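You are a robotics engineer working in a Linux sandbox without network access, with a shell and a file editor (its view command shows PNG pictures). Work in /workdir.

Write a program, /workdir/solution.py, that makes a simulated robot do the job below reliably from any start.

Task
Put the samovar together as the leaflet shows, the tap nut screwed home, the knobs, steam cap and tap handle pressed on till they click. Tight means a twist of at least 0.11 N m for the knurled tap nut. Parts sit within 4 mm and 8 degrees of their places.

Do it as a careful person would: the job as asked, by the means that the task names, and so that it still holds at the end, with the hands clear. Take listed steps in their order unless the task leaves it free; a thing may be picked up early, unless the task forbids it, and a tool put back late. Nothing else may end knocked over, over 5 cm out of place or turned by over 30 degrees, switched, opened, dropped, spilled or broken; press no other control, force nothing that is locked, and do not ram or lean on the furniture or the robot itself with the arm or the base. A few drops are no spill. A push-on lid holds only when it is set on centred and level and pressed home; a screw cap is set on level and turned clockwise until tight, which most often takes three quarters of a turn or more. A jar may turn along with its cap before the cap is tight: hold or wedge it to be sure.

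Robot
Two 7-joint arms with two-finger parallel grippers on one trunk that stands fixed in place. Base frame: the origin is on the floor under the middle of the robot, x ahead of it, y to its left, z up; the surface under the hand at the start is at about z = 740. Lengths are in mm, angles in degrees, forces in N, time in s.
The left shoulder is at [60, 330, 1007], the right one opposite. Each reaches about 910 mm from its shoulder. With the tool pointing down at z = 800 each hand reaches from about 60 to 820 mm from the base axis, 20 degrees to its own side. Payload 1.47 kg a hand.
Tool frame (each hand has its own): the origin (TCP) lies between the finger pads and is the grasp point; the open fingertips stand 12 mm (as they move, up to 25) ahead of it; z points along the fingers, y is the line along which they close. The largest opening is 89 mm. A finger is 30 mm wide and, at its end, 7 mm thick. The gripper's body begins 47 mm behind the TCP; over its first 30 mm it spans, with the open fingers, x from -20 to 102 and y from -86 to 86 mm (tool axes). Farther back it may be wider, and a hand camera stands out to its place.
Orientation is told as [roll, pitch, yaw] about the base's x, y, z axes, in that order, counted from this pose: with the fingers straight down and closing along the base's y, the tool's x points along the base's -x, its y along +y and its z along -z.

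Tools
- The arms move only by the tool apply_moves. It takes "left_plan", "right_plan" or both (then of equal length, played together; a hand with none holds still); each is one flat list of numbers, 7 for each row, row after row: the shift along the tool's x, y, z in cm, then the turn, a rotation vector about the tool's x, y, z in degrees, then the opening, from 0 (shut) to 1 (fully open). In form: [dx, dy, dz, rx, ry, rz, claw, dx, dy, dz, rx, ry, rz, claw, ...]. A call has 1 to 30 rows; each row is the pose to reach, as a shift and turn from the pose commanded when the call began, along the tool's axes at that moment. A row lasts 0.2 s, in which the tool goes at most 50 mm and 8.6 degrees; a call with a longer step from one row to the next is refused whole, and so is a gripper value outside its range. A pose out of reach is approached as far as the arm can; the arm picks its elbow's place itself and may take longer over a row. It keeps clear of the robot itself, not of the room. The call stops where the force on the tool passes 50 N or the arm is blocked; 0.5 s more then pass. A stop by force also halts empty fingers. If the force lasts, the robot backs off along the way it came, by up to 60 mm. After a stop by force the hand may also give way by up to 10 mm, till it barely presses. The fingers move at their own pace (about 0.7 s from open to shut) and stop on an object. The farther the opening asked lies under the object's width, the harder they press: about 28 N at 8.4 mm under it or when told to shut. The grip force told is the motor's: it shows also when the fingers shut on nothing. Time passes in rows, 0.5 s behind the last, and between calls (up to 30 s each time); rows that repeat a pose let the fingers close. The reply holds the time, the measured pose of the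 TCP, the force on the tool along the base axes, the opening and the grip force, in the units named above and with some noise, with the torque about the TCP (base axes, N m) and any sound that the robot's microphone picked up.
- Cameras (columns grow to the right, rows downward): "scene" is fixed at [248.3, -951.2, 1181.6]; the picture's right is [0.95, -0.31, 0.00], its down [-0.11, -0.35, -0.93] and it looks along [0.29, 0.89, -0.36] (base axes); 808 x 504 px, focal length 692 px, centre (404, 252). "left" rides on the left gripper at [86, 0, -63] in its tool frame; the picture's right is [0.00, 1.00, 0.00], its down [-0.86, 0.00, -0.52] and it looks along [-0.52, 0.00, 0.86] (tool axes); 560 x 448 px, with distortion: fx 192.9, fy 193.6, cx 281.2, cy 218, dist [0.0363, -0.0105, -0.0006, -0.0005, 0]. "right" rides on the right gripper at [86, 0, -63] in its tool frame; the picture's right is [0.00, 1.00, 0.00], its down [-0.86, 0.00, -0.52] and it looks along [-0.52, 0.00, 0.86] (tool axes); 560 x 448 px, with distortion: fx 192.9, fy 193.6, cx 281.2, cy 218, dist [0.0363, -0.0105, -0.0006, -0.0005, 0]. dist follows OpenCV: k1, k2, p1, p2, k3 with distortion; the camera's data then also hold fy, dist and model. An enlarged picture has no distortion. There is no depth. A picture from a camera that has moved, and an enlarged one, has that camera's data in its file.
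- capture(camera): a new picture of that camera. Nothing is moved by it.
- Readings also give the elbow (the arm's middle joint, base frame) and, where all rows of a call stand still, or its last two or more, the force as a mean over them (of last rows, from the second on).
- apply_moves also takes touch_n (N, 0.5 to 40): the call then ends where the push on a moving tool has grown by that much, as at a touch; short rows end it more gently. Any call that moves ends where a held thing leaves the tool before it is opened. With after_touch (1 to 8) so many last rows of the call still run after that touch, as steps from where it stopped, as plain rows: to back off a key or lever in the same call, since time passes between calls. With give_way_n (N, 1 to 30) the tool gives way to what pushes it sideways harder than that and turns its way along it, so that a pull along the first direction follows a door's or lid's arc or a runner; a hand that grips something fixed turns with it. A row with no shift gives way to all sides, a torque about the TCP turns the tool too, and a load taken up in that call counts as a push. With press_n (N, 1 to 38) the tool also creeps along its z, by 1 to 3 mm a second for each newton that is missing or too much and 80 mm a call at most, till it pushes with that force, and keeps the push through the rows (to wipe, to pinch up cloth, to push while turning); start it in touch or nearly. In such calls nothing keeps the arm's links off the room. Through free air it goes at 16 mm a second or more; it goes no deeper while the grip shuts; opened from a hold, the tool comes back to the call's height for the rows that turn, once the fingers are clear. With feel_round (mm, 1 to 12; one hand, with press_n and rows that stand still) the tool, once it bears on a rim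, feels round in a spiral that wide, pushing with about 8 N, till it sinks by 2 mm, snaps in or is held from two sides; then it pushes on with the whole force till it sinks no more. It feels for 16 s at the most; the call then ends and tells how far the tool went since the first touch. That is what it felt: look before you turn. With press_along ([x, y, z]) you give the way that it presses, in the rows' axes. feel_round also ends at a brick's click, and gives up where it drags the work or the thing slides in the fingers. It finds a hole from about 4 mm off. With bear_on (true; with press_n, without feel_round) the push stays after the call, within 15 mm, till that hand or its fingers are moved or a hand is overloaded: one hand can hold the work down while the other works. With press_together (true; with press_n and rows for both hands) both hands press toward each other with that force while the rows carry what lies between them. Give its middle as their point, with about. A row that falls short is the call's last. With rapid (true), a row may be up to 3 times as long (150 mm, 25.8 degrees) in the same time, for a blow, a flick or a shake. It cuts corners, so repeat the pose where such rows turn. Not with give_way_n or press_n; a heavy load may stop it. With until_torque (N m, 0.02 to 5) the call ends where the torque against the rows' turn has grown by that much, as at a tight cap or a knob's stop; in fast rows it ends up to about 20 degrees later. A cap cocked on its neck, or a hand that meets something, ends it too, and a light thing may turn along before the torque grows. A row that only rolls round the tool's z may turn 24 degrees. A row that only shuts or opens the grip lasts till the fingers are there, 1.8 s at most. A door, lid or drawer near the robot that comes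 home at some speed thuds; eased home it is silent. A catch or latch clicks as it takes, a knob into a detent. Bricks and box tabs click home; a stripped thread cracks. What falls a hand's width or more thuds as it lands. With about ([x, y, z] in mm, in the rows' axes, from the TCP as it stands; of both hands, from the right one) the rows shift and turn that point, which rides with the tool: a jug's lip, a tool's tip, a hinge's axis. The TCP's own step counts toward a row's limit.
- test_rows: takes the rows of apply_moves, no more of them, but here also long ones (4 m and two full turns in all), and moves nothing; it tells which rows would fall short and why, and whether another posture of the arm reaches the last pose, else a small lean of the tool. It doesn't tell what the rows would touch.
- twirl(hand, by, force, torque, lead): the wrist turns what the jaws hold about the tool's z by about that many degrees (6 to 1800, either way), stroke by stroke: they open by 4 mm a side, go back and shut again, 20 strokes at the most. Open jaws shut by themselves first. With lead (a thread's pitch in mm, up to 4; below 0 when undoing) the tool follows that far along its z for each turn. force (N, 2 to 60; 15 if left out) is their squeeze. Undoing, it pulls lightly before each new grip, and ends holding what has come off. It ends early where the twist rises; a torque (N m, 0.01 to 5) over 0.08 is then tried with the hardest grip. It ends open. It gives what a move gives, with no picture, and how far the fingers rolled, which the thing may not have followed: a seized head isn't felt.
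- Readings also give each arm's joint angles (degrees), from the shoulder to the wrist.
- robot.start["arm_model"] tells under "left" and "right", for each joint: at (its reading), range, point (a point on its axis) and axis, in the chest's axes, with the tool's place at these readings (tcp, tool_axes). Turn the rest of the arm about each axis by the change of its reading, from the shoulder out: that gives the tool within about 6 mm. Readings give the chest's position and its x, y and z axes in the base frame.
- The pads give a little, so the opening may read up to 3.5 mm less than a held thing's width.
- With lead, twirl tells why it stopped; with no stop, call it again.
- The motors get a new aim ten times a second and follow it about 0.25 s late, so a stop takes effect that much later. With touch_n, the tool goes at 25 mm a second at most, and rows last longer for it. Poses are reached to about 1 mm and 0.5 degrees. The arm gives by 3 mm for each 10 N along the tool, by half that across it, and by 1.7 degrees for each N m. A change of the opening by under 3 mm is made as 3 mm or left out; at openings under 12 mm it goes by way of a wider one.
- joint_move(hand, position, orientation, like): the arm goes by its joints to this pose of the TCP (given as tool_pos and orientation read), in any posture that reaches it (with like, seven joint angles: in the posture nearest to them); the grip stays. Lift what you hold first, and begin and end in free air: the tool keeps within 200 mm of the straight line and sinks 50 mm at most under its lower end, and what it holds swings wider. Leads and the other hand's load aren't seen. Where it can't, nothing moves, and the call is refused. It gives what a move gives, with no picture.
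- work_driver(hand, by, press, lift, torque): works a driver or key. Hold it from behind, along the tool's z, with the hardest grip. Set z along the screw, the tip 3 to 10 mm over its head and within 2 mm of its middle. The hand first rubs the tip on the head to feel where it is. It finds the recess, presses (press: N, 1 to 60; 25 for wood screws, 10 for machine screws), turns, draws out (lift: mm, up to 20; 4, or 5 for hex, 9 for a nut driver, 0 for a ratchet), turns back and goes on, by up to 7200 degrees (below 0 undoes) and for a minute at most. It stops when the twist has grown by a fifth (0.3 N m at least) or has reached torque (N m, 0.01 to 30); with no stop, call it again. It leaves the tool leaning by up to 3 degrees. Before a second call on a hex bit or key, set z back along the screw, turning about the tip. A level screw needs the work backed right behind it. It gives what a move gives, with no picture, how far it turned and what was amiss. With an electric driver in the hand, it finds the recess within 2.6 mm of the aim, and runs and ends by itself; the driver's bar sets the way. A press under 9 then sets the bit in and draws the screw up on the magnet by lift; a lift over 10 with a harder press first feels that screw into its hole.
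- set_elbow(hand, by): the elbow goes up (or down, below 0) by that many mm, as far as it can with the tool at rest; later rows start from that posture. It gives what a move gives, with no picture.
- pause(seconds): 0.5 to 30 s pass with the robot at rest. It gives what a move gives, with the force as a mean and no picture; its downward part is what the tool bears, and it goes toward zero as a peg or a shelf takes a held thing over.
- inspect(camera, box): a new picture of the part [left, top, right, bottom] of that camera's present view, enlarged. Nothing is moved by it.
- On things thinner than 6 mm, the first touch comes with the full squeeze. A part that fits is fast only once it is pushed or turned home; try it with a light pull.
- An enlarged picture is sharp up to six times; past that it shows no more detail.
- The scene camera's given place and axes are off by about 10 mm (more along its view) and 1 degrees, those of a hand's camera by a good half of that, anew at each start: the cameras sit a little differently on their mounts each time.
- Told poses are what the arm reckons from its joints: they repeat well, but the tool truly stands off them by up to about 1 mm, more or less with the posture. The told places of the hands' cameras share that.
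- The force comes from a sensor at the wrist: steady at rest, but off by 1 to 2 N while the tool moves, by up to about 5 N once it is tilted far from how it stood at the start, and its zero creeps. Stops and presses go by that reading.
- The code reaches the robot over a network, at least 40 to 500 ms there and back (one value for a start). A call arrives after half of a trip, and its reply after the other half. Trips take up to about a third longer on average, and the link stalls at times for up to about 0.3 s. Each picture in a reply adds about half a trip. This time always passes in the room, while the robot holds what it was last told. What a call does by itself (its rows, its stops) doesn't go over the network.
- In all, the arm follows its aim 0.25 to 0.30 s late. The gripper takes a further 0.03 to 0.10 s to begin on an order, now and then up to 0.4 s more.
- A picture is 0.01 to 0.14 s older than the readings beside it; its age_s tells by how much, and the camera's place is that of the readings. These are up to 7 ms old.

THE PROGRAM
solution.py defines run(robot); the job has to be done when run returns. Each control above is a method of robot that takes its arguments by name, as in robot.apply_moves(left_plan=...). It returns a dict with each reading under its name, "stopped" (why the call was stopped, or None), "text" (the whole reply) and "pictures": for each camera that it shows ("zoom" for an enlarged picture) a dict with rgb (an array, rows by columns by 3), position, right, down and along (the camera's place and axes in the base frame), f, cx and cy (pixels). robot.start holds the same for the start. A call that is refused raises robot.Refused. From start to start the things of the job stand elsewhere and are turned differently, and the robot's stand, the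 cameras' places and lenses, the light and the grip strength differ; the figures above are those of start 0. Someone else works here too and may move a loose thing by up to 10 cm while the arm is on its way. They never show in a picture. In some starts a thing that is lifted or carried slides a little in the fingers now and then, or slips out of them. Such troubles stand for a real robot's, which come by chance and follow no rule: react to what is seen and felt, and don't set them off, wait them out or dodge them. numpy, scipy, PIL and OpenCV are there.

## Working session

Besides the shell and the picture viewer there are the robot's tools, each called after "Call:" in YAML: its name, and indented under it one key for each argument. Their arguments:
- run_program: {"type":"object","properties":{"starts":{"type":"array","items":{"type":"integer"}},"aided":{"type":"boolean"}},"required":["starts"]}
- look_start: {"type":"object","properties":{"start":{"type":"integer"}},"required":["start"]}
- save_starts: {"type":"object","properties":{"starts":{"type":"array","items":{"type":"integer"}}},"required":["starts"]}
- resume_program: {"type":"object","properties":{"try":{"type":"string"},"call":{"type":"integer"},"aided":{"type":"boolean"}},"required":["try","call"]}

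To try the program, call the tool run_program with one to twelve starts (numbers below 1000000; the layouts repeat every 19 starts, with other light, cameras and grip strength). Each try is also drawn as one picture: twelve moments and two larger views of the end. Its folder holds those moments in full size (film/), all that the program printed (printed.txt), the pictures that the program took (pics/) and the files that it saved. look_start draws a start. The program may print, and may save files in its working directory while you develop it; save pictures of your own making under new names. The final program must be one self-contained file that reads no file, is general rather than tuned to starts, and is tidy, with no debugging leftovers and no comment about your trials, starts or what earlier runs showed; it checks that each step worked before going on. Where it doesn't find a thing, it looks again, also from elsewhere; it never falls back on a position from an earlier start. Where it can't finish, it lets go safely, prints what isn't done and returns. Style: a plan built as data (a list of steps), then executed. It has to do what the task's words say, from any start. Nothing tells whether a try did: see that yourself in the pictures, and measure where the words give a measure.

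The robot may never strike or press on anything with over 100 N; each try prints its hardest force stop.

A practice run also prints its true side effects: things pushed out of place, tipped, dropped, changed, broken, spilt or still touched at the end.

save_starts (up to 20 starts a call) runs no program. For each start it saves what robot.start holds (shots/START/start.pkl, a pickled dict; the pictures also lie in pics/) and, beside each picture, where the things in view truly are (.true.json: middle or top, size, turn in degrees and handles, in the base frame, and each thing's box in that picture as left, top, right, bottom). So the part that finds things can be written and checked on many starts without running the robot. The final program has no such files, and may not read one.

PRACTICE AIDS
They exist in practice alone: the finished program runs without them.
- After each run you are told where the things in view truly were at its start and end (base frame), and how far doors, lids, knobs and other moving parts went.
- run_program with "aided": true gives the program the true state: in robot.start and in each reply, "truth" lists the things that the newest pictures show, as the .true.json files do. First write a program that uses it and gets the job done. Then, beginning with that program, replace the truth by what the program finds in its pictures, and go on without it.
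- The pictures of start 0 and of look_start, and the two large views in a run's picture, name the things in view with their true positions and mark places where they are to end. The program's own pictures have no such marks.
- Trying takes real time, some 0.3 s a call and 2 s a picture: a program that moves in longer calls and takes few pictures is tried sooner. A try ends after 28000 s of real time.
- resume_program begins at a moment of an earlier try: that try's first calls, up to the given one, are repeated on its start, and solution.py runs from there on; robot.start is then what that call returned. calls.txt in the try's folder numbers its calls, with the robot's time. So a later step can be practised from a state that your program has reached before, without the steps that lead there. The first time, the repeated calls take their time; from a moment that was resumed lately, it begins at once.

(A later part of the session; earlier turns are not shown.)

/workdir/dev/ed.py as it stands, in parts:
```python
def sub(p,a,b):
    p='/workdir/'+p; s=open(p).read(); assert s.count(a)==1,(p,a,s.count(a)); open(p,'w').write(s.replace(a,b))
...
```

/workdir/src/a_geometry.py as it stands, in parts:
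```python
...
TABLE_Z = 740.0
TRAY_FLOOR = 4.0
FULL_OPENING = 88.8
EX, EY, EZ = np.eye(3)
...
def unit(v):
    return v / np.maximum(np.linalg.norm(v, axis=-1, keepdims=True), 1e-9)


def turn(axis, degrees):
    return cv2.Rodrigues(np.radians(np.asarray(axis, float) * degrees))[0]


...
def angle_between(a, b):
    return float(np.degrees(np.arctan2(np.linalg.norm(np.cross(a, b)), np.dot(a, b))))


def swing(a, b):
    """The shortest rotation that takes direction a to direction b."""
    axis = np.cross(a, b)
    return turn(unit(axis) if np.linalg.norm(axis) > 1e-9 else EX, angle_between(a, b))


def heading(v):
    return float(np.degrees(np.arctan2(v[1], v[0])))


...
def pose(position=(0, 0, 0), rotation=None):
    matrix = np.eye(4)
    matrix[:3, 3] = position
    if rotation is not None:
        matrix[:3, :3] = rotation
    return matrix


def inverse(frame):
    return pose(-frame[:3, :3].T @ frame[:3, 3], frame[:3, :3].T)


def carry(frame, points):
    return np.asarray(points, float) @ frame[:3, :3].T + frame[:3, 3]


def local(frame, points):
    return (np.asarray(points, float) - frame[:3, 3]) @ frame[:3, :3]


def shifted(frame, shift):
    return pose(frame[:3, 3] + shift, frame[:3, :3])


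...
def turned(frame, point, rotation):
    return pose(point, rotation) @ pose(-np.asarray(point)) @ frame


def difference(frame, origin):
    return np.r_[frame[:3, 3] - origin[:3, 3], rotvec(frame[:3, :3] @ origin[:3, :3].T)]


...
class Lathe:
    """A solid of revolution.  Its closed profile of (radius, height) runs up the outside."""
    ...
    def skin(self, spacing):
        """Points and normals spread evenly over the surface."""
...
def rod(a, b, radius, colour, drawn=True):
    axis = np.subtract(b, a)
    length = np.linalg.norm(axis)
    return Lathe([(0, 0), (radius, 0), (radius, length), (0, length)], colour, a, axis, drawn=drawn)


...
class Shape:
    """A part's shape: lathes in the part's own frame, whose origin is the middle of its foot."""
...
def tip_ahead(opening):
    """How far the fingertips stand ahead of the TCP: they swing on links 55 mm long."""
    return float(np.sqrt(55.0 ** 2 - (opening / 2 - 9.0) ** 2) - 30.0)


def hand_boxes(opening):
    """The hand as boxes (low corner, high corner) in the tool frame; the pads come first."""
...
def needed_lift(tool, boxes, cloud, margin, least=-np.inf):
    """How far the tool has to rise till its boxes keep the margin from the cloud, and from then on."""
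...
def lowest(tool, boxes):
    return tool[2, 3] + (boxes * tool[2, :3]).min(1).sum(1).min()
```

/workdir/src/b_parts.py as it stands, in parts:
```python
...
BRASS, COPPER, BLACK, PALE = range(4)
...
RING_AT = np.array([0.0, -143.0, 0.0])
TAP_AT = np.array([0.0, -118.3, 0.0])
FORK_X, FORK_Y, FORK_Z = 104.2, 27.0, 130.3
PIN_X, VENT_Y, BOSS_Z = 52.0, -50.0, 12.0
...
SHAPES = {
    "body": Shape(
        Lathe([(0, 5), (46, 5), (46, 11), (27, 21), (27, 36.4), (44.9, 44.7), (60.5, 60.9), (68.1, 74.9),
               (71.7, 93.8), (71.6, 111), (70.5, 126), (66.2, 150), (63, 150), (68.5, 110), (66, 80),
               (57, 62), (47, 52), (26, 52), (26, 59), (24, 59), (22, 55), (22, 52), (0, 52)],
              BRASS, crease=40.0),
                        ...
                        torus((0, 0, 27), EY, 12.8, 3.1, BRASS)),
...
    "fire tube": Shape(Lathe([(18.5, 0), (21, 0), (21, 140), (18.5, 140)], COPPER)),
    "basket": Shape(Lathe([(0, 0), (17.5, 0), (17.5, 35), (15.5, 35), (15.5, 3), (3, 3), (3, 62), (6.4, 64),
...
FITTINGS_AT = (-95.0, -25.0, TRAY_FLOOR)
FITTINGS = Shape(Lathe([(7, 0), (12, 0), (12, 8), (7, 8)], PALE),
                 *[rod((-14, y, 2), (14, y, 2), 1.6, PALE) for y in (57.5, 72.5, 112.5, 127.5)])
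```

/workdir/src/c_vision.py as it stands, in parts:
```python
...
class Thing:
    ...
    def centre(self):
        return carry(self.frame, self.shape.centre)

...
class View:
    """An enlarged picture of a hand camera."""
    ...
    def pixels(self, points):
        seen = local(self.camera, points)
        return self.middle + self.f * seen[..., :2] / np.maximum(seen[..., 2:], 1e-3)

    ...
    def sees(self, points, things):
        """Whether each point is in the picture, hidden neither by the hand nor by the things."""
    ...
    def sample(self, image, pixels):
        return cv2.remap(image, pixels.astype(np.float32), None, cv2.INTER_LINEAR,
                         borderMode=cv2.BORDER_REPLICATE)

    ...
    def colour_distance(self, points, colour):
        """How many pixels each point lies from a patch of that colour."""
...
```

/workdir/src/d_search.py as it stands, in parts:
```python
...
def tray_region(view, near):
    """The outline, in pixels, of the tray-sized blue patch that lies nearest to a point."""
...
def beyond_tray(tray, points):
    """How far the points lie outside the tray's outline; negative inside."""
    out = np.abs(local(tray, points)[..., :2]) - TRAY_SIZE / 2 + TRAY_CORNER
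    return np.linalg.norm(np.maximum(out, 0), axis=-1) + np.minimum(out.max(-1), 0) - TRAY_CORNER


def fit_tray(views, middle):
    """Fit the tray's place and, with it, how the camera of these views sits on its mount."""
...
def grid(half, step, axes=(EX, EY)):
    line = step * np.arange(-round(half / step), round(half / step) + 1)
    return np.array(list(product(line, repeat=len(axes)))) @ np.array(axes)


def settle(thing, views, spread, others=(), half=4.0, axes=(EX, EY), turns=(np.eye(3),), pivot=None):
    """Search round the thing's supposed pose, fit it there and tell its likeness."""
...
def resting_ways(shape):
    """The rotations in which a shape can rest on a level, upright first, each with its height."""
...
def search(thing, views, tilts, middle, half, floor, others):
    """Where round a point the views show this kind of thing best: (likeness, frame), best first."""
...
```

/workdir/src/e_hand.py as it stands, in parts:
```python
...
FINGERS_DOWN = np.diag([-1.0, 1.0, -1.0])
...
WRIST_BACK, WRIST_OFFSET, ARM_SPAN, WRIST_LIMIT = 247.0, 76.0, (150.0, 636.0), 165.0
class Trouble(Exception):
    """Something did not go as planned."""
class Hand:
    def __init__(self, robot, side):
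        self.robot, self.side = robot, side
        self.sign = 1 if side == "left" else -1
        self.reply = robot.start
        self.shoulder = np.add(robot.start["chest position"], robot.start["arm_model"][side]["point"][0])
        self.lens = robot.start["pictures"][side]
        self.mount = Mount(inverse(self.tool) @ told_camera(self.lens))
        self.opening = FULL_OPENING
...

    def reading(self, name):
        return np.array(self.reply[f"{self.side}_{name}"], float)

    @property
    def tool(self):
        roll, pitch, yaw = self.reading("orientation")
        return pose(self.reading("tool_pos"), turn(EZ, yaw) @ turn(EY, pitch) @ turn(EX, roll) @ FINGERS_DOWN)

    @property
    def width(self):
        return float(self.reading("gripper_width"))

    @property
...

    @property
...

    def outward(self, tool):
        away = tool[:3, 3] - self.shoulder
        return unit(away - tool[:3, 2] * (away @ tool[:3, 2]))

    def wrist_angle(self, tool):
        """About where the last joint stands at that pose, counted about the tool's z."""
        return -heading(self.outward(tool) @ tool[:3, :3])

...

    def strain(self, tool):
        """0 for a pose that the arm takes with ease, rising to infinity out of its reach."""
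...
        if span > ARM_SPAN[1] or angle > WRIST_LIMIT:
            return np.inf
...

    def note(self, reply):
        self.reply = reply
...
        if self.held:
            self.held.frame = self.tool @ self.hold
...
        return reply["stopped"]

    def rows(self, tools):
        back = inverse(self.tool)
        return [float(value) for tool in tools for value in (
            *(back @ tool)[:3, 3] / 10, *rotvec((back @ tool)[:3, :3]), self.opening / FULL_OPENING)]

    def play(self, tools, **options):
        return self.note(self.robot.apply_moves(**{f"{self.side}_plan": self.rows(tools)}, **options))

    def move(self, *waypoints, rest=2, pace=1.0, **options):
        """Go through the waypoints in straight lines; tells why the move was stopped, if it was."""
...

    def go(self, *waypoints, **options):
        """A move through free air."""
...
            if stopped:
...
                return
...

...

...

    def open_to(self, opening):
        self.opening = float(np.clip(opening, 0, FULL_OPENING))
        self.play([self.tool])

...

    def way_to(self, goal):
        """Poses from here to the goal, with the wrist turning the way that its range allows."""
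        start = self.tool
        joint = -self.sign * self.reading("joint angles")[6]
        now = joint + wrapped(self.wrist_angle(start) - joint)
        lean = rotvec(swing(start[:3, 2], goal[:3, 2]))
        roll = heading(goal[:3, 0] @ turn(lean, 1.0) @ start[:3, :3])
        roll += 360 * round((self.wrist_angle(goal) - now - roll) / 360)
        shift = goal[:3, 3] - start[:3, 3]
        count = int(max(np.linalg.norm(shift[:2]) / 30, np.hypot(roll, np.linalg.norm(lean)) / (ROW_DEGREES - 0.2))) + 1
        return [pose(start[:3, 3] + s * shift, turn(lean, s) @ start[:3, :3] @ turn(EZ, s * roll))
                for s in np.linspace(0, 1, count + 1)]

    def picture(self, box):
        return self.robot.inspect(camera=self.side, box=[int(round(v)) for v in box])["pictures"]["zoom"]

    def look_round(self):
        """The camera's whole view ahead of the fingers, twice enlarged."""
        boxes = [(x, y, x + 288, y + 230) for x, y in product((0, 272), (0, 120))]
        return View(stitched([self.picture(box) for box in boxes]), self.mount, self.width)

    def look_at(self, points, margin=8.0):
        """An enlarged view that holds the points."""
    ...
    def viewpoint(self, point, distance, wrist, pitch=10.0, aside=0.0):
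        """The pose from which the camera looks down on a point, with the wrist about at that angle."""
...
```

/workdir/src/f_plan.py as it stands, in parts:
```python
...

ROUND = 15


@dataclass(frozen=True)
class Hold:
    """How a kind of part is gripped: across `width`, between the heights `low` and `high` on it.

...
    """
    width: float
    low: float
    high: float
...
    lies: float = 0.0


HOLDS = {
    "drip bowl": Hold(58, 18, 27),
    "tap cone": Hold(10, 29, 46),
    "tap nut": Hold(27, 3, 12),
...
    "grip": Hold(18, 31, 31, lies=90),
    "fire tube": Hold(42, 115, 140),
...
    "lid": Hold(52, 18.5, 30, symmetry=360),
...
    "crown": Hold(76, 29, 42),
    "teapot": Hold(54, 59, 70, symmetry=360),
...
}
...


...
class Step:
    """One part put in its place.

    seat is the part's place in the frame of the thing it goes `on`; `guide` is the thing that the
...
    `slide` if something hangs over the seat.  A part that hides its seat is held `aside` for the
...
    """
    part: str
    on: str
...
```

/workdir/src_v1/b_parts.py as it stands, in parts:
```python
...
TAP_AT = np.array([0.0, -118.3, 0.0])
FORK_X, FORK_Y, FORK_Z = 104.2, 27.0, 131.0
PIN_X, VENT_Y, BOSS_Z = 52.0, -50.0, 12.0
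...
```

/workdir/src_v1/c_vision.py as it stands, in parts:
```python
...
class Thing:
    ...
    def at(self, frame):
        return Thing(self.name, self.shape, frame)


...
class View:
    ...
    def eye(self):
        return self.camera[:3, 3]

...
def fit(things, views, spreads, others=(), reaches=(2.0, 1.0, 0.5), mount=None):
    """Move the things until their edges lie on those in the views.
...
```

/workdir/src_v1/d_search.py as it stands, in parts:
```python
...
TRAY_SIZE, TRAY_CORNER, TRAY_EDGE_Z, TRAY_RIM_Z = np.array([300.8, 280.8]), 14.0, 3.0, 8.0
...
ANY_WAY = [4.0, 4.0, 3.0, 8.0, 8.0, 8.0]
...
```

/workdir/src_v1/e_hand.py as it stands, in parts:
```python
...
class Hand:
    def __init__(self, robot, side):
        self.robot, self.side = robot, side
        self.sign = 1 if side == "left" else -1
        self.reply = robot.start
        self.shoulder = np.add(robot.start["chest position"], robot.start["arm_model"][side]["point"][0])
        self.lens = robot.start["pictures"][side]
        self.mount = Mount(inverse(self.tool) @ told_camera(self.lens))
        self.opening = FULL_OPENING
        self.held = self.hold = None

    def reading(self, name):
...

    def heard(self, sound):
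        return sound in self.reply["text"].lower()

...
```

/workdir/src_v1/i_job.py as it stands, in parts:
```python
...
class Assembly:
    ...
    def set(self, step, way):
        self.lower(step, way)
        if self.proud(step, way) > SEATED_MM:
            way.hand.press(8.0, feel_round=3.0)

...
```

```bash
cd /workdir && python3 - <<'E'
exec(open('/workdir/dev/ed.py').read())
span('src/b_parts.py','    "grip": Shape','    "fire tube"','''    "grip": Shape(Lathe([(0, 9), (6.6, 9), (8.9, 13), (8.9, 49), (6.6, 53), (0, 53)], COPPER, crease=50.0),
                  rod((0, 0, 0), (0, 0, 9), 2.7, PALE), rod((0, 0, 53), (0, 0, 62), 2.7, PALE)),
''')
sub('src/b_parts.py','104.2, 27.0, 131.0','104.2, 27.0, 130.3')
p='src/e_hand.py'
sub(p,"        self.held = self.hold = None\n","        self.held = self.hold = self.gap = None\n        self.clicks = 0\n")
span(p,"    def heard(","    def outward",'''    @property
    def force(self):
        return self.reading("contact_force")

    @property
    def twist(self):
        return self.reading("wrist_torque")[2]

''')
span(p,"    def strain(","    def rows(",'''    def wrist(self, tool):
        return tool[:3, 3] - WRIST_BACK * tool[:3, 2] - WRIST_OFFSET * self.outward(tool)

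    def strain(self, tool):
        """0 for a pose that the arm takes with ease, rising to infinity out of its reach."""
        span, angle = np.linalg.norm(self.wrist(tool) - self.shoulder), abs(self.wrist_angle(tool))
        if span > ARM_SPAN[1] or angle > WRIST_LIMIT:
            return np.inf
        straight = 40 - angle_between(tool[:3, 2], tool[:3, 3] - self.shoulder)
        return (max(0, span - ARM_SPAN[1] + 25) / 10 + max(0, ARM_SPAN[0] - span) / 10
                + max(0, angle - 135) / 20 + max(0, straight) / 3)

    def note(self, reply):
        self.reply = reply
        self.clicks += any(line.startswith("heard") and ("snap" in line or "click" in line)
                           for line in reply["text"].splitlines())
        if self.held:
            self.held.frame = self.tool @ self.hold
            if self.width < min(self.gap / 2, 5.0):
                lost, self.held = self.held, None
                lost.astray = True
                raise Trouble(f"the {lost.name} slipped out of the fingers")
        return reply["stopped"]

''')
span(p,"    def go(","    def way_to(",'''    def go(self, *waypoints, **options):
        """A move through free air."""
        for way in (waypoints, waypoints[-1:]):
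            stopped = self.move(*way, **options)
            if stopped:
                raise Trouble(f"the {self.side} hand was {stopped}")
            if np.abs(difference(self.tool, way[-1])).max() < 3:
                return
        raise Trouble(f"the {self.side} hand fell short of its aim")

    def lower(self, depth, force):
        """Go down by that much at the most, till the hand or its load meets that force."""
        return self.move(shifted(self.tool, -depth * EZ), touch_n=force, pace=0.1, rest=0)

    def rise(self, height):
        self.move(shifted(self.tool, height * EZ), pace=0.4, rest=1)

    def open_to(self, opening):
        self.opening = float(np.clip(opening, 0, FULL_OPENING))
        self.play([self.tool])

    def feel_round(self):
        self.play([self.tool] * 4, press_n=6.0, press_along=(-self.tool[2, :3]).tolist(), feel_round=3.5)

''')
p='src/f_plan.py'
span(p,'''    """How a kind of part is gripped''',None,'''    """How a kind of part is gripped: across `width`, between the heights `low` and `high` on it.

    It looks the same after a turn by `symmetry`, and leans by `lies` when it rests on its tray.
    """
    width: float
    low: float
    high: float
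    symmetry: int = ROUND
    lies: float = 0.0


HOLDS = {
    "drip bowl": Hold(58, 18, 27),
    "tap cone": Hold(10, 29, 46),
    "tap nut": Hold(27, 3, 12),
    "tap handle": Hold(6.2, 20, 34, symmetry=180, lies=103),
    "grip": Hold(18, 31, 31, lies=90),
    "fire tube": Hold(42, 115, 140),
    "basket": Hold(12.8, 65, 74),
    "lid": Hold(52, 18.5, 30, symmetry=360),
    "steam cap": Hold(17, 4, 10),
    "knob": Hold(20, 7, 20),
    "crown": Hold(76, 29, 42),
    "teapot": Hold(54, 59, 70, symmetry=360),
    "strainer": Hold(53, 38, 45),
    "teapot lid": Hold(16.5, 17, 29),
}
RING_WIDTH = 31.8


@dataclass(frozen=True, eq=False)
class Step:
    """One part put in its place.

    seat is the part's place in the frame of the thing it goes `on`; `guide` is the thing that the
    camera aims by.  The part comes down from `hover` mm above its seat, after a level move from
    `slide` if something hangs over the seat.  A part that hides its seat is held `aside` for the
    look.  A part that has to be fastened rests `loose` mm above its seat until then.
    """
    part: str
    on: str
    seat: np.ndarray
    guide: str
    hover: float
    fasten: str = ""
    loose: float = 0.0
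    slide: tuple = (0, 0, 0)
    aside: float = 0.0


ALONG_Y = turn(EX, -90)
PLAN = [
    Step("drip bowl", "body", pose(RING_AT + 5 * EZ), "body", 8, slide=(0, -24, 0)),
    Step("tap cone", "body", pose(TAP_AT + 66 * EZ), "body", 34),
    Step("tap nut", "body", pose(TAP_AT + 80 * EZ), "tap cone", 47, fasten="screw", loose=6),
    Step("tap handle", "body", pose(TAP_AT + 99 * EZ), "tap cone", 27, fasten="click", loose=1),
    Step("grip", "body", pose((-FORK_X, -31, FORK_Z), ALONG_Y), "body", 22),
    Step("grip", "body", pose((FORK_X, -31, FORK_Z), ALONG_Y), "body", 22),
    Step("fire tube", "body", pose(52 * EZ), "body", 20),
    Step("basket", "fire tube", pose(78 * EZ), "fire tube", 76),
    Step("lid", "body", pose(144 * EZ), "body", 70, aside=95),
    Step("steam cap", "lid", pose((0, VENT_Y, BOSS_Z)), "lid", 21, fasten="click", loose=1),
    Step("knob", "lid", pose((-PIN_X, 0, BOSS_Z + 1)), "lid", 21, fasten="click", loose=1),
    Step("knob", "lid", pose((PIN_X, 0, BOSS_Z + 1)), "lid", 21, fasten="click", loose=1),
    Step("crown", "fire tube", pose(128 * EZ), "fire tube", 40),
    Step("teapot", "body", pose(212 * EZ), "crown", 20, aside=70),
    Step("strainer", "teapot", pose(34 * EZ), "teapot", 50),
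    Step("teapot lid", "strainer", pose(38 * EZ), "strainer", 26),
]


''')
sub(p,'''@dataclass(frozen=True)
class Hold''','''ROUND = 15


@dataclass(frozen=True)
class Hold''')
E
cat > src/g_bench.py <<'E'
# ---------------------------------------------------------------- the bench: what is where

FOUND, CONFIRMED = 0.42, 0.5
LARGE_PARTS = ("lid", "teapot", "fire tube", "crown")
SURVEY = ((130, 0, 340, 90), (50, 25, 320, -110), (-40, 20, 320, 110), (-125, 12, 320, -110))
WOOD = np.array([195.0, 152.0, 113.0])
LEAFLET_SLOPE, LEAFLET_DEPTH = 1.9, 140.0


def round_about(thing, rotations, axis=EZ):
    return [turn(thing.frame[:3, :3] @ axis, angle) for angle in rotations]


class Bench:
    """What the robot knows of the table, and how its hands get about over it."""

    def __init__(self, robot):
        self.hands = [Hand(robot, "left"), Hand(robot, "right")]
        names = sorted(["body"] + [step.part for step in PLAN], key=lambda name: -SHAPES[name].radius)
        self.things = [Thing(name, SHAPES[name], seated=name == "body") for name in names]
        self.body = self.things[0]
        self.fittings = Thing("fittings", FITTINGS)
        self.trays = []
        self.fixtures = [rod(hand.shoulder - 280 * EZ, hand.shoulder + 60 * EZ, 75, PALE).skin(15.0)[0]
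                         for hand in self.hands]
        self.bumps = []
        self.parked = set()

    def known(self, *but):
        return [thing for thing in (*self.things, self.fittings)
                if thing.frame is not None and not thing.astray and thing not in but]

    def seated(self, name):
        return next(thing for thing in self.things if thing.seated and thing.name == name)

    def move_samovar(self, motion):
        for thing in self.things:
            if thing.seated:
                thing.frame = motion @ thing.frame

    def floor(self, points):
        return TABLE_Z + TRAY_FLOOR * np.any([beyond_tray(tray, points) < 0 for tray in self.trays], axis=0)

    def ground(self, thing):
        """Put a loose thing that was seen about at the height of the tray or table right on it."""
        if thing.lean < 2.5:
            thing.frame = turned(thing.frame, thing.centre, swing(thing.frame[:3, 2], EZ))
        height = (thing.cloud[:, 2] - self.floor(thing.centre)).min()
        if -3.5 < height < (2.0 if thing.lean < 2.5 else 0.0):
            thing.frame = shifted(thing.frame, -height * EZ)

    def cloud(self, *but):
        return np.vstack(self.fixtures + self.bumps + [thing.cloud for thing in self.known(*but)])

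    def free_spots(self, thing, near):
        """Places with room for the thing, on the trays or on the table between them; best first."""
        spots = np.vstack([carry(tray, grid(110, 22)) for tray in (*self.trays, np.mean(self.trays, axis=0))])
        spots[:, 2] = self.floor(spots)
        room = KDTree(self.cloud(thing)[:, :2]).query(spots[:, :2])[0]
        need = max(38.0, np.linalg.norm((thing.cloud - thing.centre)[:, :2], axis=1).max() + 10)
        chosen = []
        for k in np.argsort(np.linalg.norm((spots - near)[:, :2], axis=1) / 8 - np.minimum(room, need + 15)):
            if room[k] > need and all(np.linalg.norm(spots[k] - spot) > 60 for spot in chosen):
                chosen.append(spots[k])
        return chosen

    def nearest_hand(self, point):
        return min(self.hands, key=lambda hand: np.linalg.norm(hand.shoulder - point) + 60 * (hand in self.parked))

    def travel(self, hand, goal, margin=10.0):
        """Take the hand to the goal, once the other hand is out of the way."""
        for other in self.hands:
            if other is not hand:
                self.park(other)
        self.parked.discard(hand)
        self.cross(hand, goal, margin)

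    def cross(self, hand, goal, margin):
        """Straight up and down at the ends, and no higher in between than needed."""
        boxes, cloud = hand_boxes(hand.width if hand.held else hand.opening), self.cloud(hand.held)
        if hand.held:
            load = carry(hand.hold, hand.held.shape.cloud)
            boxes = np.vstack([boxes, [[load.min(0), load.max(0)]]])
        way = hand.way_to(goal)
        heights = np.array([tool[2, 3] + needed_lift(tool, boxes, cloud, margin,
                                                     TABLE_Z + TRAY_RIM_Z + margin - lowest(tool, boxes))
                            for tool in way])
        heights = np.max([heights, np.r_[heights[1:], goal[2, 3]], np.r_[way[0][2, 3], heights[:-1]]], axis=0)
        if not hand.held:
            heights = np.maximum(heights, [tool[2, 3] for tool in way])
        heights = np.minimum(np.maximum.accumulate(heights), np.maximum.accumulate(heights[::-1])[::-1])
        raised = [shifted(tool, (height - tool[2, 3]) * EZ) for tool, height in zip(way, heights)]
        hand.go(*raised[int(heights[0] < way[0][2, 3] + 1):], goal)

    def park(self, hand):
        if hand not in self.parked:
            wrist = np.clip(hand.wrist_angle(hand.tool), -120, 120)
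            rotation = turn(EZ, hand.sign * 30 + 180 - wrist) @ FINGERS_DOWN
            self.cross(hand, pose(hand.shoulder + [270, hand.sign * 155, 70], rotation), 25.0)
            self.parked.add(hand)

    def visit(self, hand, point, *how):
        """Take the camera to a viewpoint of that point, or as near over it as there is room."""
        if not hand.held:
            hand.opening = FULL_OPENING
        tool = hand.viewpoint(point, *how)
        lift = needed_lift(tool, hand_boxes(FULL_OPENING), self.cloud(hand.held), 20.0, 0.0)
        self.travel(hand, shifted(tool, lift * EZ), 20.0)

    def round_trip(self, hand, point, distance):
        """Visit three viewpoints round the point, yielding at each."""
        for wrist in np.array([110, 0, -110]) * (1 if hand.wrist_angle(hand.tool) > 0 else -1):
            self.visit(hand, point, distance, wrist)
            yield

    def find_tray(self, hand):
        for ahead, aside in ((390, -30), (500, -30), (300, 60)):
            near = np.r_[hand.shoulder[:2] + [ahead, hand.sign * aside], TABLE_Z]
            self.visit(hand, near, 420, hand.sign * 135)
            middle, _ = tray_region(View(hand.picture((0, 0, 560, 448)), hand.mount, hand.width), near)
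            if middle is not None:
                return np.r_[middle, TABLE_Z]
        raise Trouble(f"no tray is to be seen on the {hand.side}")

    def survey(self, hand):
        """Look at this hand's tray from all round; find its camera's true place, and the things."""
        middle, views = self.find_tray(hand), []
        for wrist, pitch, distance, aside in SURVEY:
            self.visit(hand, middle, distance, hand.sign * wrist, pitch, hand.sign * aside)
            views.append(hand.look_round())
        tray = fit_tray(views, middle[:2])
        if tray is None:
            raise Trouble(f"the tray on the {hand.side} could not be measured")
        self.trays.append(tray)
        ground = carry(tray, grid(200, 4))
        beyond = beyond_tray(tray, ground)
        self.fixtures.append(ground[np.abs(beyond + 3) < 3] + TRAY_RIM_Z * EZ)
        wood = np.vstack([view.sample(view.rgb, view.pixels(ground[(beyond > 10) & view.sees(ground, ())])[None])[0]
                          for view in views])
        hand.mount.balance = WOOD / np.median(wood, axis=0)
        if hand.sign < 0:
            self.fittings.frame = tray @ pose(FITTINGS_AT)
            self.find_leaflet(tray, views)
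        found = [thing for thing in self.things[1:] if (thing.name in LARGE_PARTS) == (hand.sign > 0)
                 and self.locate(thing, views, tray[:3, 3], 240, usual=True)]
        standing = [thing for thing in found if thing.lean < 5]
        for thing in standing:
            thing.frame[2, 3] = self.floor(thing.centre)
        fit(standing, views, [3, 3, 0.1, 0.1, 0.1, 3], self.known(), reaches=(2.5, 1.5, 1, 1), mount=hand.mount)
        for thing in found:
            if thing not in standing:
                fit([thing], views, LYING, self.known(thing))
            self.ground(thing)

    def find_leaflet(self, tray, views):
        """Keep clear of the leaflet, which leans away from the pale edge beyond the tray."""
        ground = carry(tray, grid(360, 6) + [525, 0, 0])
        seen = np.array([view.sees(ground, ()) for view in views])
        pale = np.array([view.colour_distance(ground, PALE) == 0 for view in views])
        paper = ((pale | ~seen).all(0) & seen.any(0)).reshape(121, 121).astype(np.uint8)
        count, patches, sizes, _ = cv2.connectedComponentsWithStats(paper)
        for k in range(1, count):
            rows, columns = np.nonzero(patches == k)
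            if sizes[k, cv2.CC_STAT_AREA] > 60 and np.abs(columns[rows < 50] - 60).min(initial=60) < 25:
                depth = 6.0 * np.maximum.accumulate(patches == k).cumsum(0).ravel()
                self.fixtures.append((ground + np.outer(depth, LEAFLET_SLOPE * EZ))[(depth > 0) & (depth < LEAFLET_DEPTH)])

    def locate(self, thing, views, middle, half, usual):
        """Search the views for the thing, lying the usual way or any way; tells whether it is found."""
        tilts = [turn(EX, HOLDS[thing.name].lies if thing.name in HOLDS else 0)] if usual else resting_ways(thing.shape)
        others = [other for other in self.known(thing) if not (thing.seated and other.seated)]
        found = search(thing, views, tilts, middle, half, self.floor, others)
        if found and found[0][0] > FOUND:
            thing.frame, thing.astray = found[0][1], False
            return True
        return False

    def find_body(self):
        """Find the body between the trays, and measure it in views that hold all of it."""
        body, between = self.body, np.mean([tray[:3, 3] for tray in self.trays], axis=0) + 60 * EX
        before, hand, views = body.frame, self.nearest_hand(between), []
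        for _ in self.round_trip(hand, between + 80 * EZ, 330):
            views.append(hand.look_round())
            if len(views) > 1 and self.locate(body, views, between, 160, usual=True):
                self.ground(body)
                if before is not None:
                    motion, body.frame = body.frame @ inverse(before), before
                    self.move_samovar(motion)
                return
        raise Trouble("the samovar's body is not to be seen")

    def study(self, thing, hand):
        """Look at the thing closely from three sides; tells whether it is about where it was thought."""
        views = [hand.look_at(thing.cloud, 14.0)
                 for _ in self.round_trip(hand, thing.centre, 140 + thing.shape.radius)]
        seen = thing.at(thing.frame)
        turns = [turn(axis, angle) for axis in (EX, EY, EZ) for angle in (-14, -7, 7, 14)]
        if settle(seen, views, ANY_WAY, self.known(thing), half=5.0, turns=[np.eye(3), *turns]) < CONFIRMED:
            return False
        thing.frame, thing.astray = seen.frame, False
        self.ground(thing)
        return True

    def look_for(self, thing):
        """Search for a thing that is not where it was: near there first, then over the trays and between."""
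        places = [(tray[:3, 3], 240) for tray in self.trays[::1 if thing.name in LARGE_PARTS else -1]]
        places.insert(1, ((places[0][0] + places[1][0]) / 2, 240))
        if thing.frame is not None:
            places.insert(0, (np.r_[thing.centre[:2], TABLE_Z], 160))
        for middle, half in places:
            hand, views = self.nearest_hand(middle), []
            thing.astray = True
            for _ in self.round_trip(hand, middle, half + 120):
                views.append(hand.look_round())
            for usual in (True, False):
                if self.locate(thing, views, middle, half, usual) and self.study(thing, hand):
                    return
        thing.frame = None
        raise Trouble(f"the {thing.name} is not to be seen")


E
cat > src/h_grasp.py <<'E'
# ---------------------------------------------------------------- choosing a grasp

LARGEST_TURN = 95.0
LEANS = ((0, 0), (2, 10), (3.6, 18), (5, 25), (6.4, 32))
TURNING_LEANS = ((0, 35), (0, 60), (0.5, 33), (0.5, 62), (0.5, 38), (0.5, 57), (1, 45), (1, 20))


@dataclass
class Transfer:
    """A way to take a thing to a goal.  grasp is the tool's pose in the thing's frame."""
    cost: float
    hand: Hand
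    grasp: np.ndarray
    width: float
    opening: float
    goal: np.ndarray


class Surroundings:
    """What stands round a place, and what it costs a hand to come straight down there."""

    def __init__(self, bench, thing, place, above=-np.inf):
        cloud = bench.cloud(thing)
        self.cloud = cloud[(np.linalg.norm(cloud[:, :2] - place[:2], axis=1) < 380) & (cloud[:, 2] > above)]
        self.floor, self.costs = bench.floor(place), {}

    def cost(self, hand, tool, opening, hover=20.0):
        key = hand, opening, tuple(np.rint(tool[:3].ravel() * 50))
        if key not in self.costs:
            strain = max(hand.strain(tool), hand.strain(shifted(tool, hover * EZ)))
            self.costs[key] = strain if strain == np.inf else strain + self.crowding(hand, tool, opening)
        return self.costs[key]

    def crowding(self, hand, tool, opening):
        wrist = local(tool, hand.wrist(tool))
        boxes = np.vstack([hand_boxes(opening), [[wrist - 50, wrist + 50]]])
        if tool[2, 2] < -0.45 and lowest(tool, boxes) > self.floor - 0.5:
            for margin, penalty in ((12.0, 0), (6.0, 0.7), (3.0, 2), (1.0, 5)):
                if needed_lift(tool, boxes, self.cloud, margin, 0.0) <= 0:
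                    return penalty + angle_between(tool[:3, 2], -EZ) / 30 + 12 * abs(tool[2, 1])
        return np.inf


def grasp_on(thing, azimuth, pitch, goal):
    """The tool's pose in the thing's frame and the width between the pads, or None if there's no hold."""
    hold, rotation = HOLDS[thing.name], turn(EZ, azimuth) @ turn(EY, pitch) @ FINGERS_DOWN
    if thing.lean < 45:
        if thing.name == "tap handle" and azimuth % 180:
            return None
        rim = np.sign(pitch) * min(8.0, abs(pitch) / 3) * (hold.high - hold.low < 13)
        low = hold.low + max(0.0, 14 - abs(rim)) * abs(np.sin(np.radians(pitch)))
        width, tips = hold.width, low * EZ + rim * rotation[:, 0]
    else:
        across, deep = (grid(14, 1) + [0, 14, 0]).T[:2]
        tips = (hold.low + hold.high) / 2 * EZ + np.c_[across, deep] @ rotation.T[[0, 2]]
        inside_pad = np.minimum(np.minimum(15 - np.abs(across), deep), 7) - (np.abs(across) + deep) / 100
        for frame in (thing.frame, goal):
            corner = tips @ frame[2, :3] - 15.5 * abs(frame[2, :3] @ rotation[:, 0])
            inside_pad[corner < (thing.shape.cloud @ frame[2, :3]).min() + 0.6] = 0
        if inside_pad.max() < 1.5:
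            return None
        width, tips = RING_WIDTH if thing.name == "tap handle" else hold.width, tips[inside_pad.argmax()]
    return pose(tips - tip_ahead(width) * rotation[:, 2], rotation), width


def best_put(there, hand, grasp, width, goals, wrist, hover):
    """The cheapest of the goals for a hand with that grasp, and its cost."""
    costs = [there.cost(hand, goal @ grasp, min(width + 10, FULL_OPENING), hover) for goal in goals]
    costs = [cost if cost == np.inf else cost + abs(hand.wrist_angle(goal @ grasp) - wrist) / 150
             for cost, goal in zip(costs, goals)]
    return min(costs), goals[int(np.argmin(costs))]


def round_goal(bench, thing, goal):
    return Surroundings(bench, thing, thing.at(goal).centre, thing.at(goal).cloud[:, 2].min() + 4)


def plan_transfer(bench, thing, goals, hover=20.0):
    """The cheapest way to take the thing from where it is to one of the goals, or None."""
    if HOLDS[thing.name].symmetry == ROUND and thing.lean > 20:
        thing.frame = thing.frame @ pose(rotation=turn(EZ, heading(thing.frame[2, :3]) - 90))
    goals = goals()
    here, there = Surroundings(bench, thing, thing.centre), round_goal(bench, thing, goals[0])
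    upright, best = thing.lean < 45, None
    leans = LEANS if upright or abs(thing.at(goals[0]).lean - thing.lean) < 30 else TURNING_LEANS
    azimuths = range(0, 360, ROUND) if upright else heading(thing.frame[2, :3]) + np.array([0, 180])
    for (rank, lean), hand in product(leans, bench.hands):
        rank += 0.5 * (hand in bench.parked)
        pitches = {side * ((0 if upright else thing.lean) + way * lean) for side in (-1, 1) for way in (-1, 1)}
        for pitch, azimuth in product(sorted(pitches), azimuths):
            limit = (best.cost if best else np.inf) - rank
            grasp, width = (limit > 0 and grasp_on(thing, azimuth, pitch, goals[0])) or (None, None)
            if grasp is None:
                continue
            tool = thing.frame @ grasp
            cost, opening = min((here.cost(hand, tool, opening) + penalty, opening) for opening, penalty in (
                (min(width + 22, FULL_OPENING), 0), (min(width + 10, FULL_OPENING), 1.5)))
            if cost < limit:
                wrist = hand.wrist_angle(tool)
                put, goal = best_put(there, hand, grasp, width, goals, wrist, hover)
                cost += put + abs(wrist - hand.wrist_angle(hand.tool)) / 300
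                if cost < limit:
                    best = Transfer(rank + cost, hand, grasp, width, opening, goal)
    return best


def seatings(thing, seat):
    """All poses in which the thing fills that seat."""
    flips = [pose()] + [pose(thing.shape.height * EZ, turn(EX, 180))] * (thing.name == "grip")
    return [seat @ flip @ pose(rotation=turn(EZ, angle))
            for flip in flips for angle in range(0, 360, HOLDS[thing.name].symmetry)]


def restings(thing, spot, raised=0.0):
    """Poses of the thing on a spot, turned all round, with its axis raised by up to that many degrees."""
    axis = unit(np.cross(thing.frame[:3, 2], EZ)) if thing.lean < 179 else thing.frame[:3, 0]
    tipped = thing.at(turned(thing.frame, thing.centre, turn(axis, min(raised, thing.lean))))
    frame = shifted(tipped.frame, spot - np.r_[tipped.centre[:2], tipped.cloud[:, 2].min()])
    return [turned(frame, spot, turn(EZ, yaw)) for yaw in range(0, 360, ROUND)]


def plan_work(bench, thing, height, opening, sweep=0):
    """A hand, and its pose with the fingertips at that height on a seated part, free to turn clockwise."""
    tips = carry(thing.frame, height * EZ)
    there, best = Surroundings(bench, thing, tips, tips[2]), (np.inf, None, None)
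    for (rank, lean), hand, side in product(LEANS, bench.hands, (-1, 1)):
        for azimuth in range(0, 360, 10) if rank < best[0] else ():
            slant = turn(EY, side * lean) @ FINGERS_DOWN
            grasp = pose(6 * np.sin(np.radians(lean)) * EZ - tip_ahead(opening) * slant[:, 2], slant)
            tools = [pose(tips, bench.body.frame[:3, :3] @ turn(EZ, azimuth - angle)) @ grasp
                     for angle in range(0, sweep + 1, 10)]
            cost = (rank + np.mean([there.cost(hand, tool, opening) for tool in tools]) + 2 * (hand in bench.parked)
                    + abs(hand.wrist_angle(tools[0]) - hand.wrist_angle(hand.tool)) / (300 + 10 * sweep))
            if cost < best[0]:
                best = cost, hand, tools[0]
    if best[1] is None:
        raise Trouble(f"no hand can work on the {thing.name}")
    return best[1:]


E
```

```text
(no output)
```

```bash
cd /workdir && ls -la . src dev && wc -l src/*.py
```

```text
.:
total 128
drwxr-xr-x 10 agent agent  4096 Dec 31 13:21 .
drwxr-xr-x 22 root  root   4096 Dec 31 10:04 ..
-rw-r--r--  1 agent agent   623 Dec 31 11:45 build.py
drwxr-xr-x  2 agent agent  4096 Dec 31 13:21 dev
-rw-r--r--  1 agent agent   432 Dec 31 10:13 m.py
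drwxr-xr-x  2 agent agent  4096 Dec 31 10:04 pics
drwxr-xr-x 20 agent agent  4096 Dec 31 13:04 runs
drwxr-xr-x 41 agent agent  4096 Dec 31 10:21 shots
-rw-r--r--  1 agent agent 71820 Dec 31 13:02 solution.py
drwxr-xr-x  2 agent agent  4096 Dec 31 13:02 src
drwxr-xr-x  2 agent agent  4096 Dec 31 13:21 src_v1
drwxr-xr-x  3 agent agent  4096 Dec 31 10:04 start0
-rw-r--r--  1 agent agent  1742 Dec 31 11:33 t.py
drwxr-xr-x  2 agent agent  4096 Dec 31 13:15 v

dev:
total 72
drwxr-xr-x  2 agent agent  4096 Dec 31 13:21 .
drwxr-xr-x 10 agent agent  4096 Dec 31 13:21 ..
-rw-r--r--  1 agent agent  5570 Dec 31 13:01 debug.py
-rw-r--r--  1 agent agent  2741 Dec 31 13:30 dv.py
-rw-r--r--  1 agent agent   380 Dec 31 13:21 ed.py
-rw-r--r--  1 agent agent  3002 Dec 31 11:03 frames.pkl
-rw-r--r--  1 agent agent   533 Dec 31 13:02 main.py
-rw-r--r--  1 agent agent  4822 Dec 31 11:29 meas.py
-rw-r--r--  1 agent agent  1234 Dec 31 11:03 prof0.py
-rw-r--r--  1 agent agent  1098 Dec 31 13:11 replay.py
-rw-r--r--  1 agent agent 14017 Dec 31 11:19 state.pkl
-rw-r--r--  1 agent agent  1106 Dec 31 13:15 svtest.py
-rw-r--r--  1 agent agent  1774 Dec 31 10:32 xlib.py

src:
total 96
drwxr-xr-x  2 agent agent  4096 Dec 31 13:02 .
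drwxr-xr-x 10 agent agent  4096 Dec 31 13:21 ..
-rw-r--r--  1 agent agent 11806 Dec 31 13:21 a_geometry.py
-rw-r--r--  1 agent agent  4471 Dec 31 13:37 b_parts.py
-rw-r--r--  1 agent agent 13271 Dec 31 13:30 c_vision.py
-rw-r--r--  1 agent agent  9267 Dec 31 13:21 d_search.py
-rw-r--r--  1 agent agent  7847 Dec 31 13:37 e_hand.py
-rw-r--r--  1 agent agent  2889 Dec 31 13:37 f_plan.py
-rw-r--r--  1 agent agent 11668 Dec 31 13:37 g_bench.py
-rw-r--r--  1 agent agent  7382 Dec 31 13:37 h_grasp.py
-rw-r--r--  1 agent agent  7745 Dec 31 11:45 i_job.py
  270 src/a_geometry.py
   72 src/b_parts.py
  256 src/c_vision.py
  175 src/d_search.py
  170 src/e_hand.py
   78 src/f_plan.py
  221 src/g_bench.py
  140 src/h_grasp.py
  177 src/i_job.py
 1559 total
```

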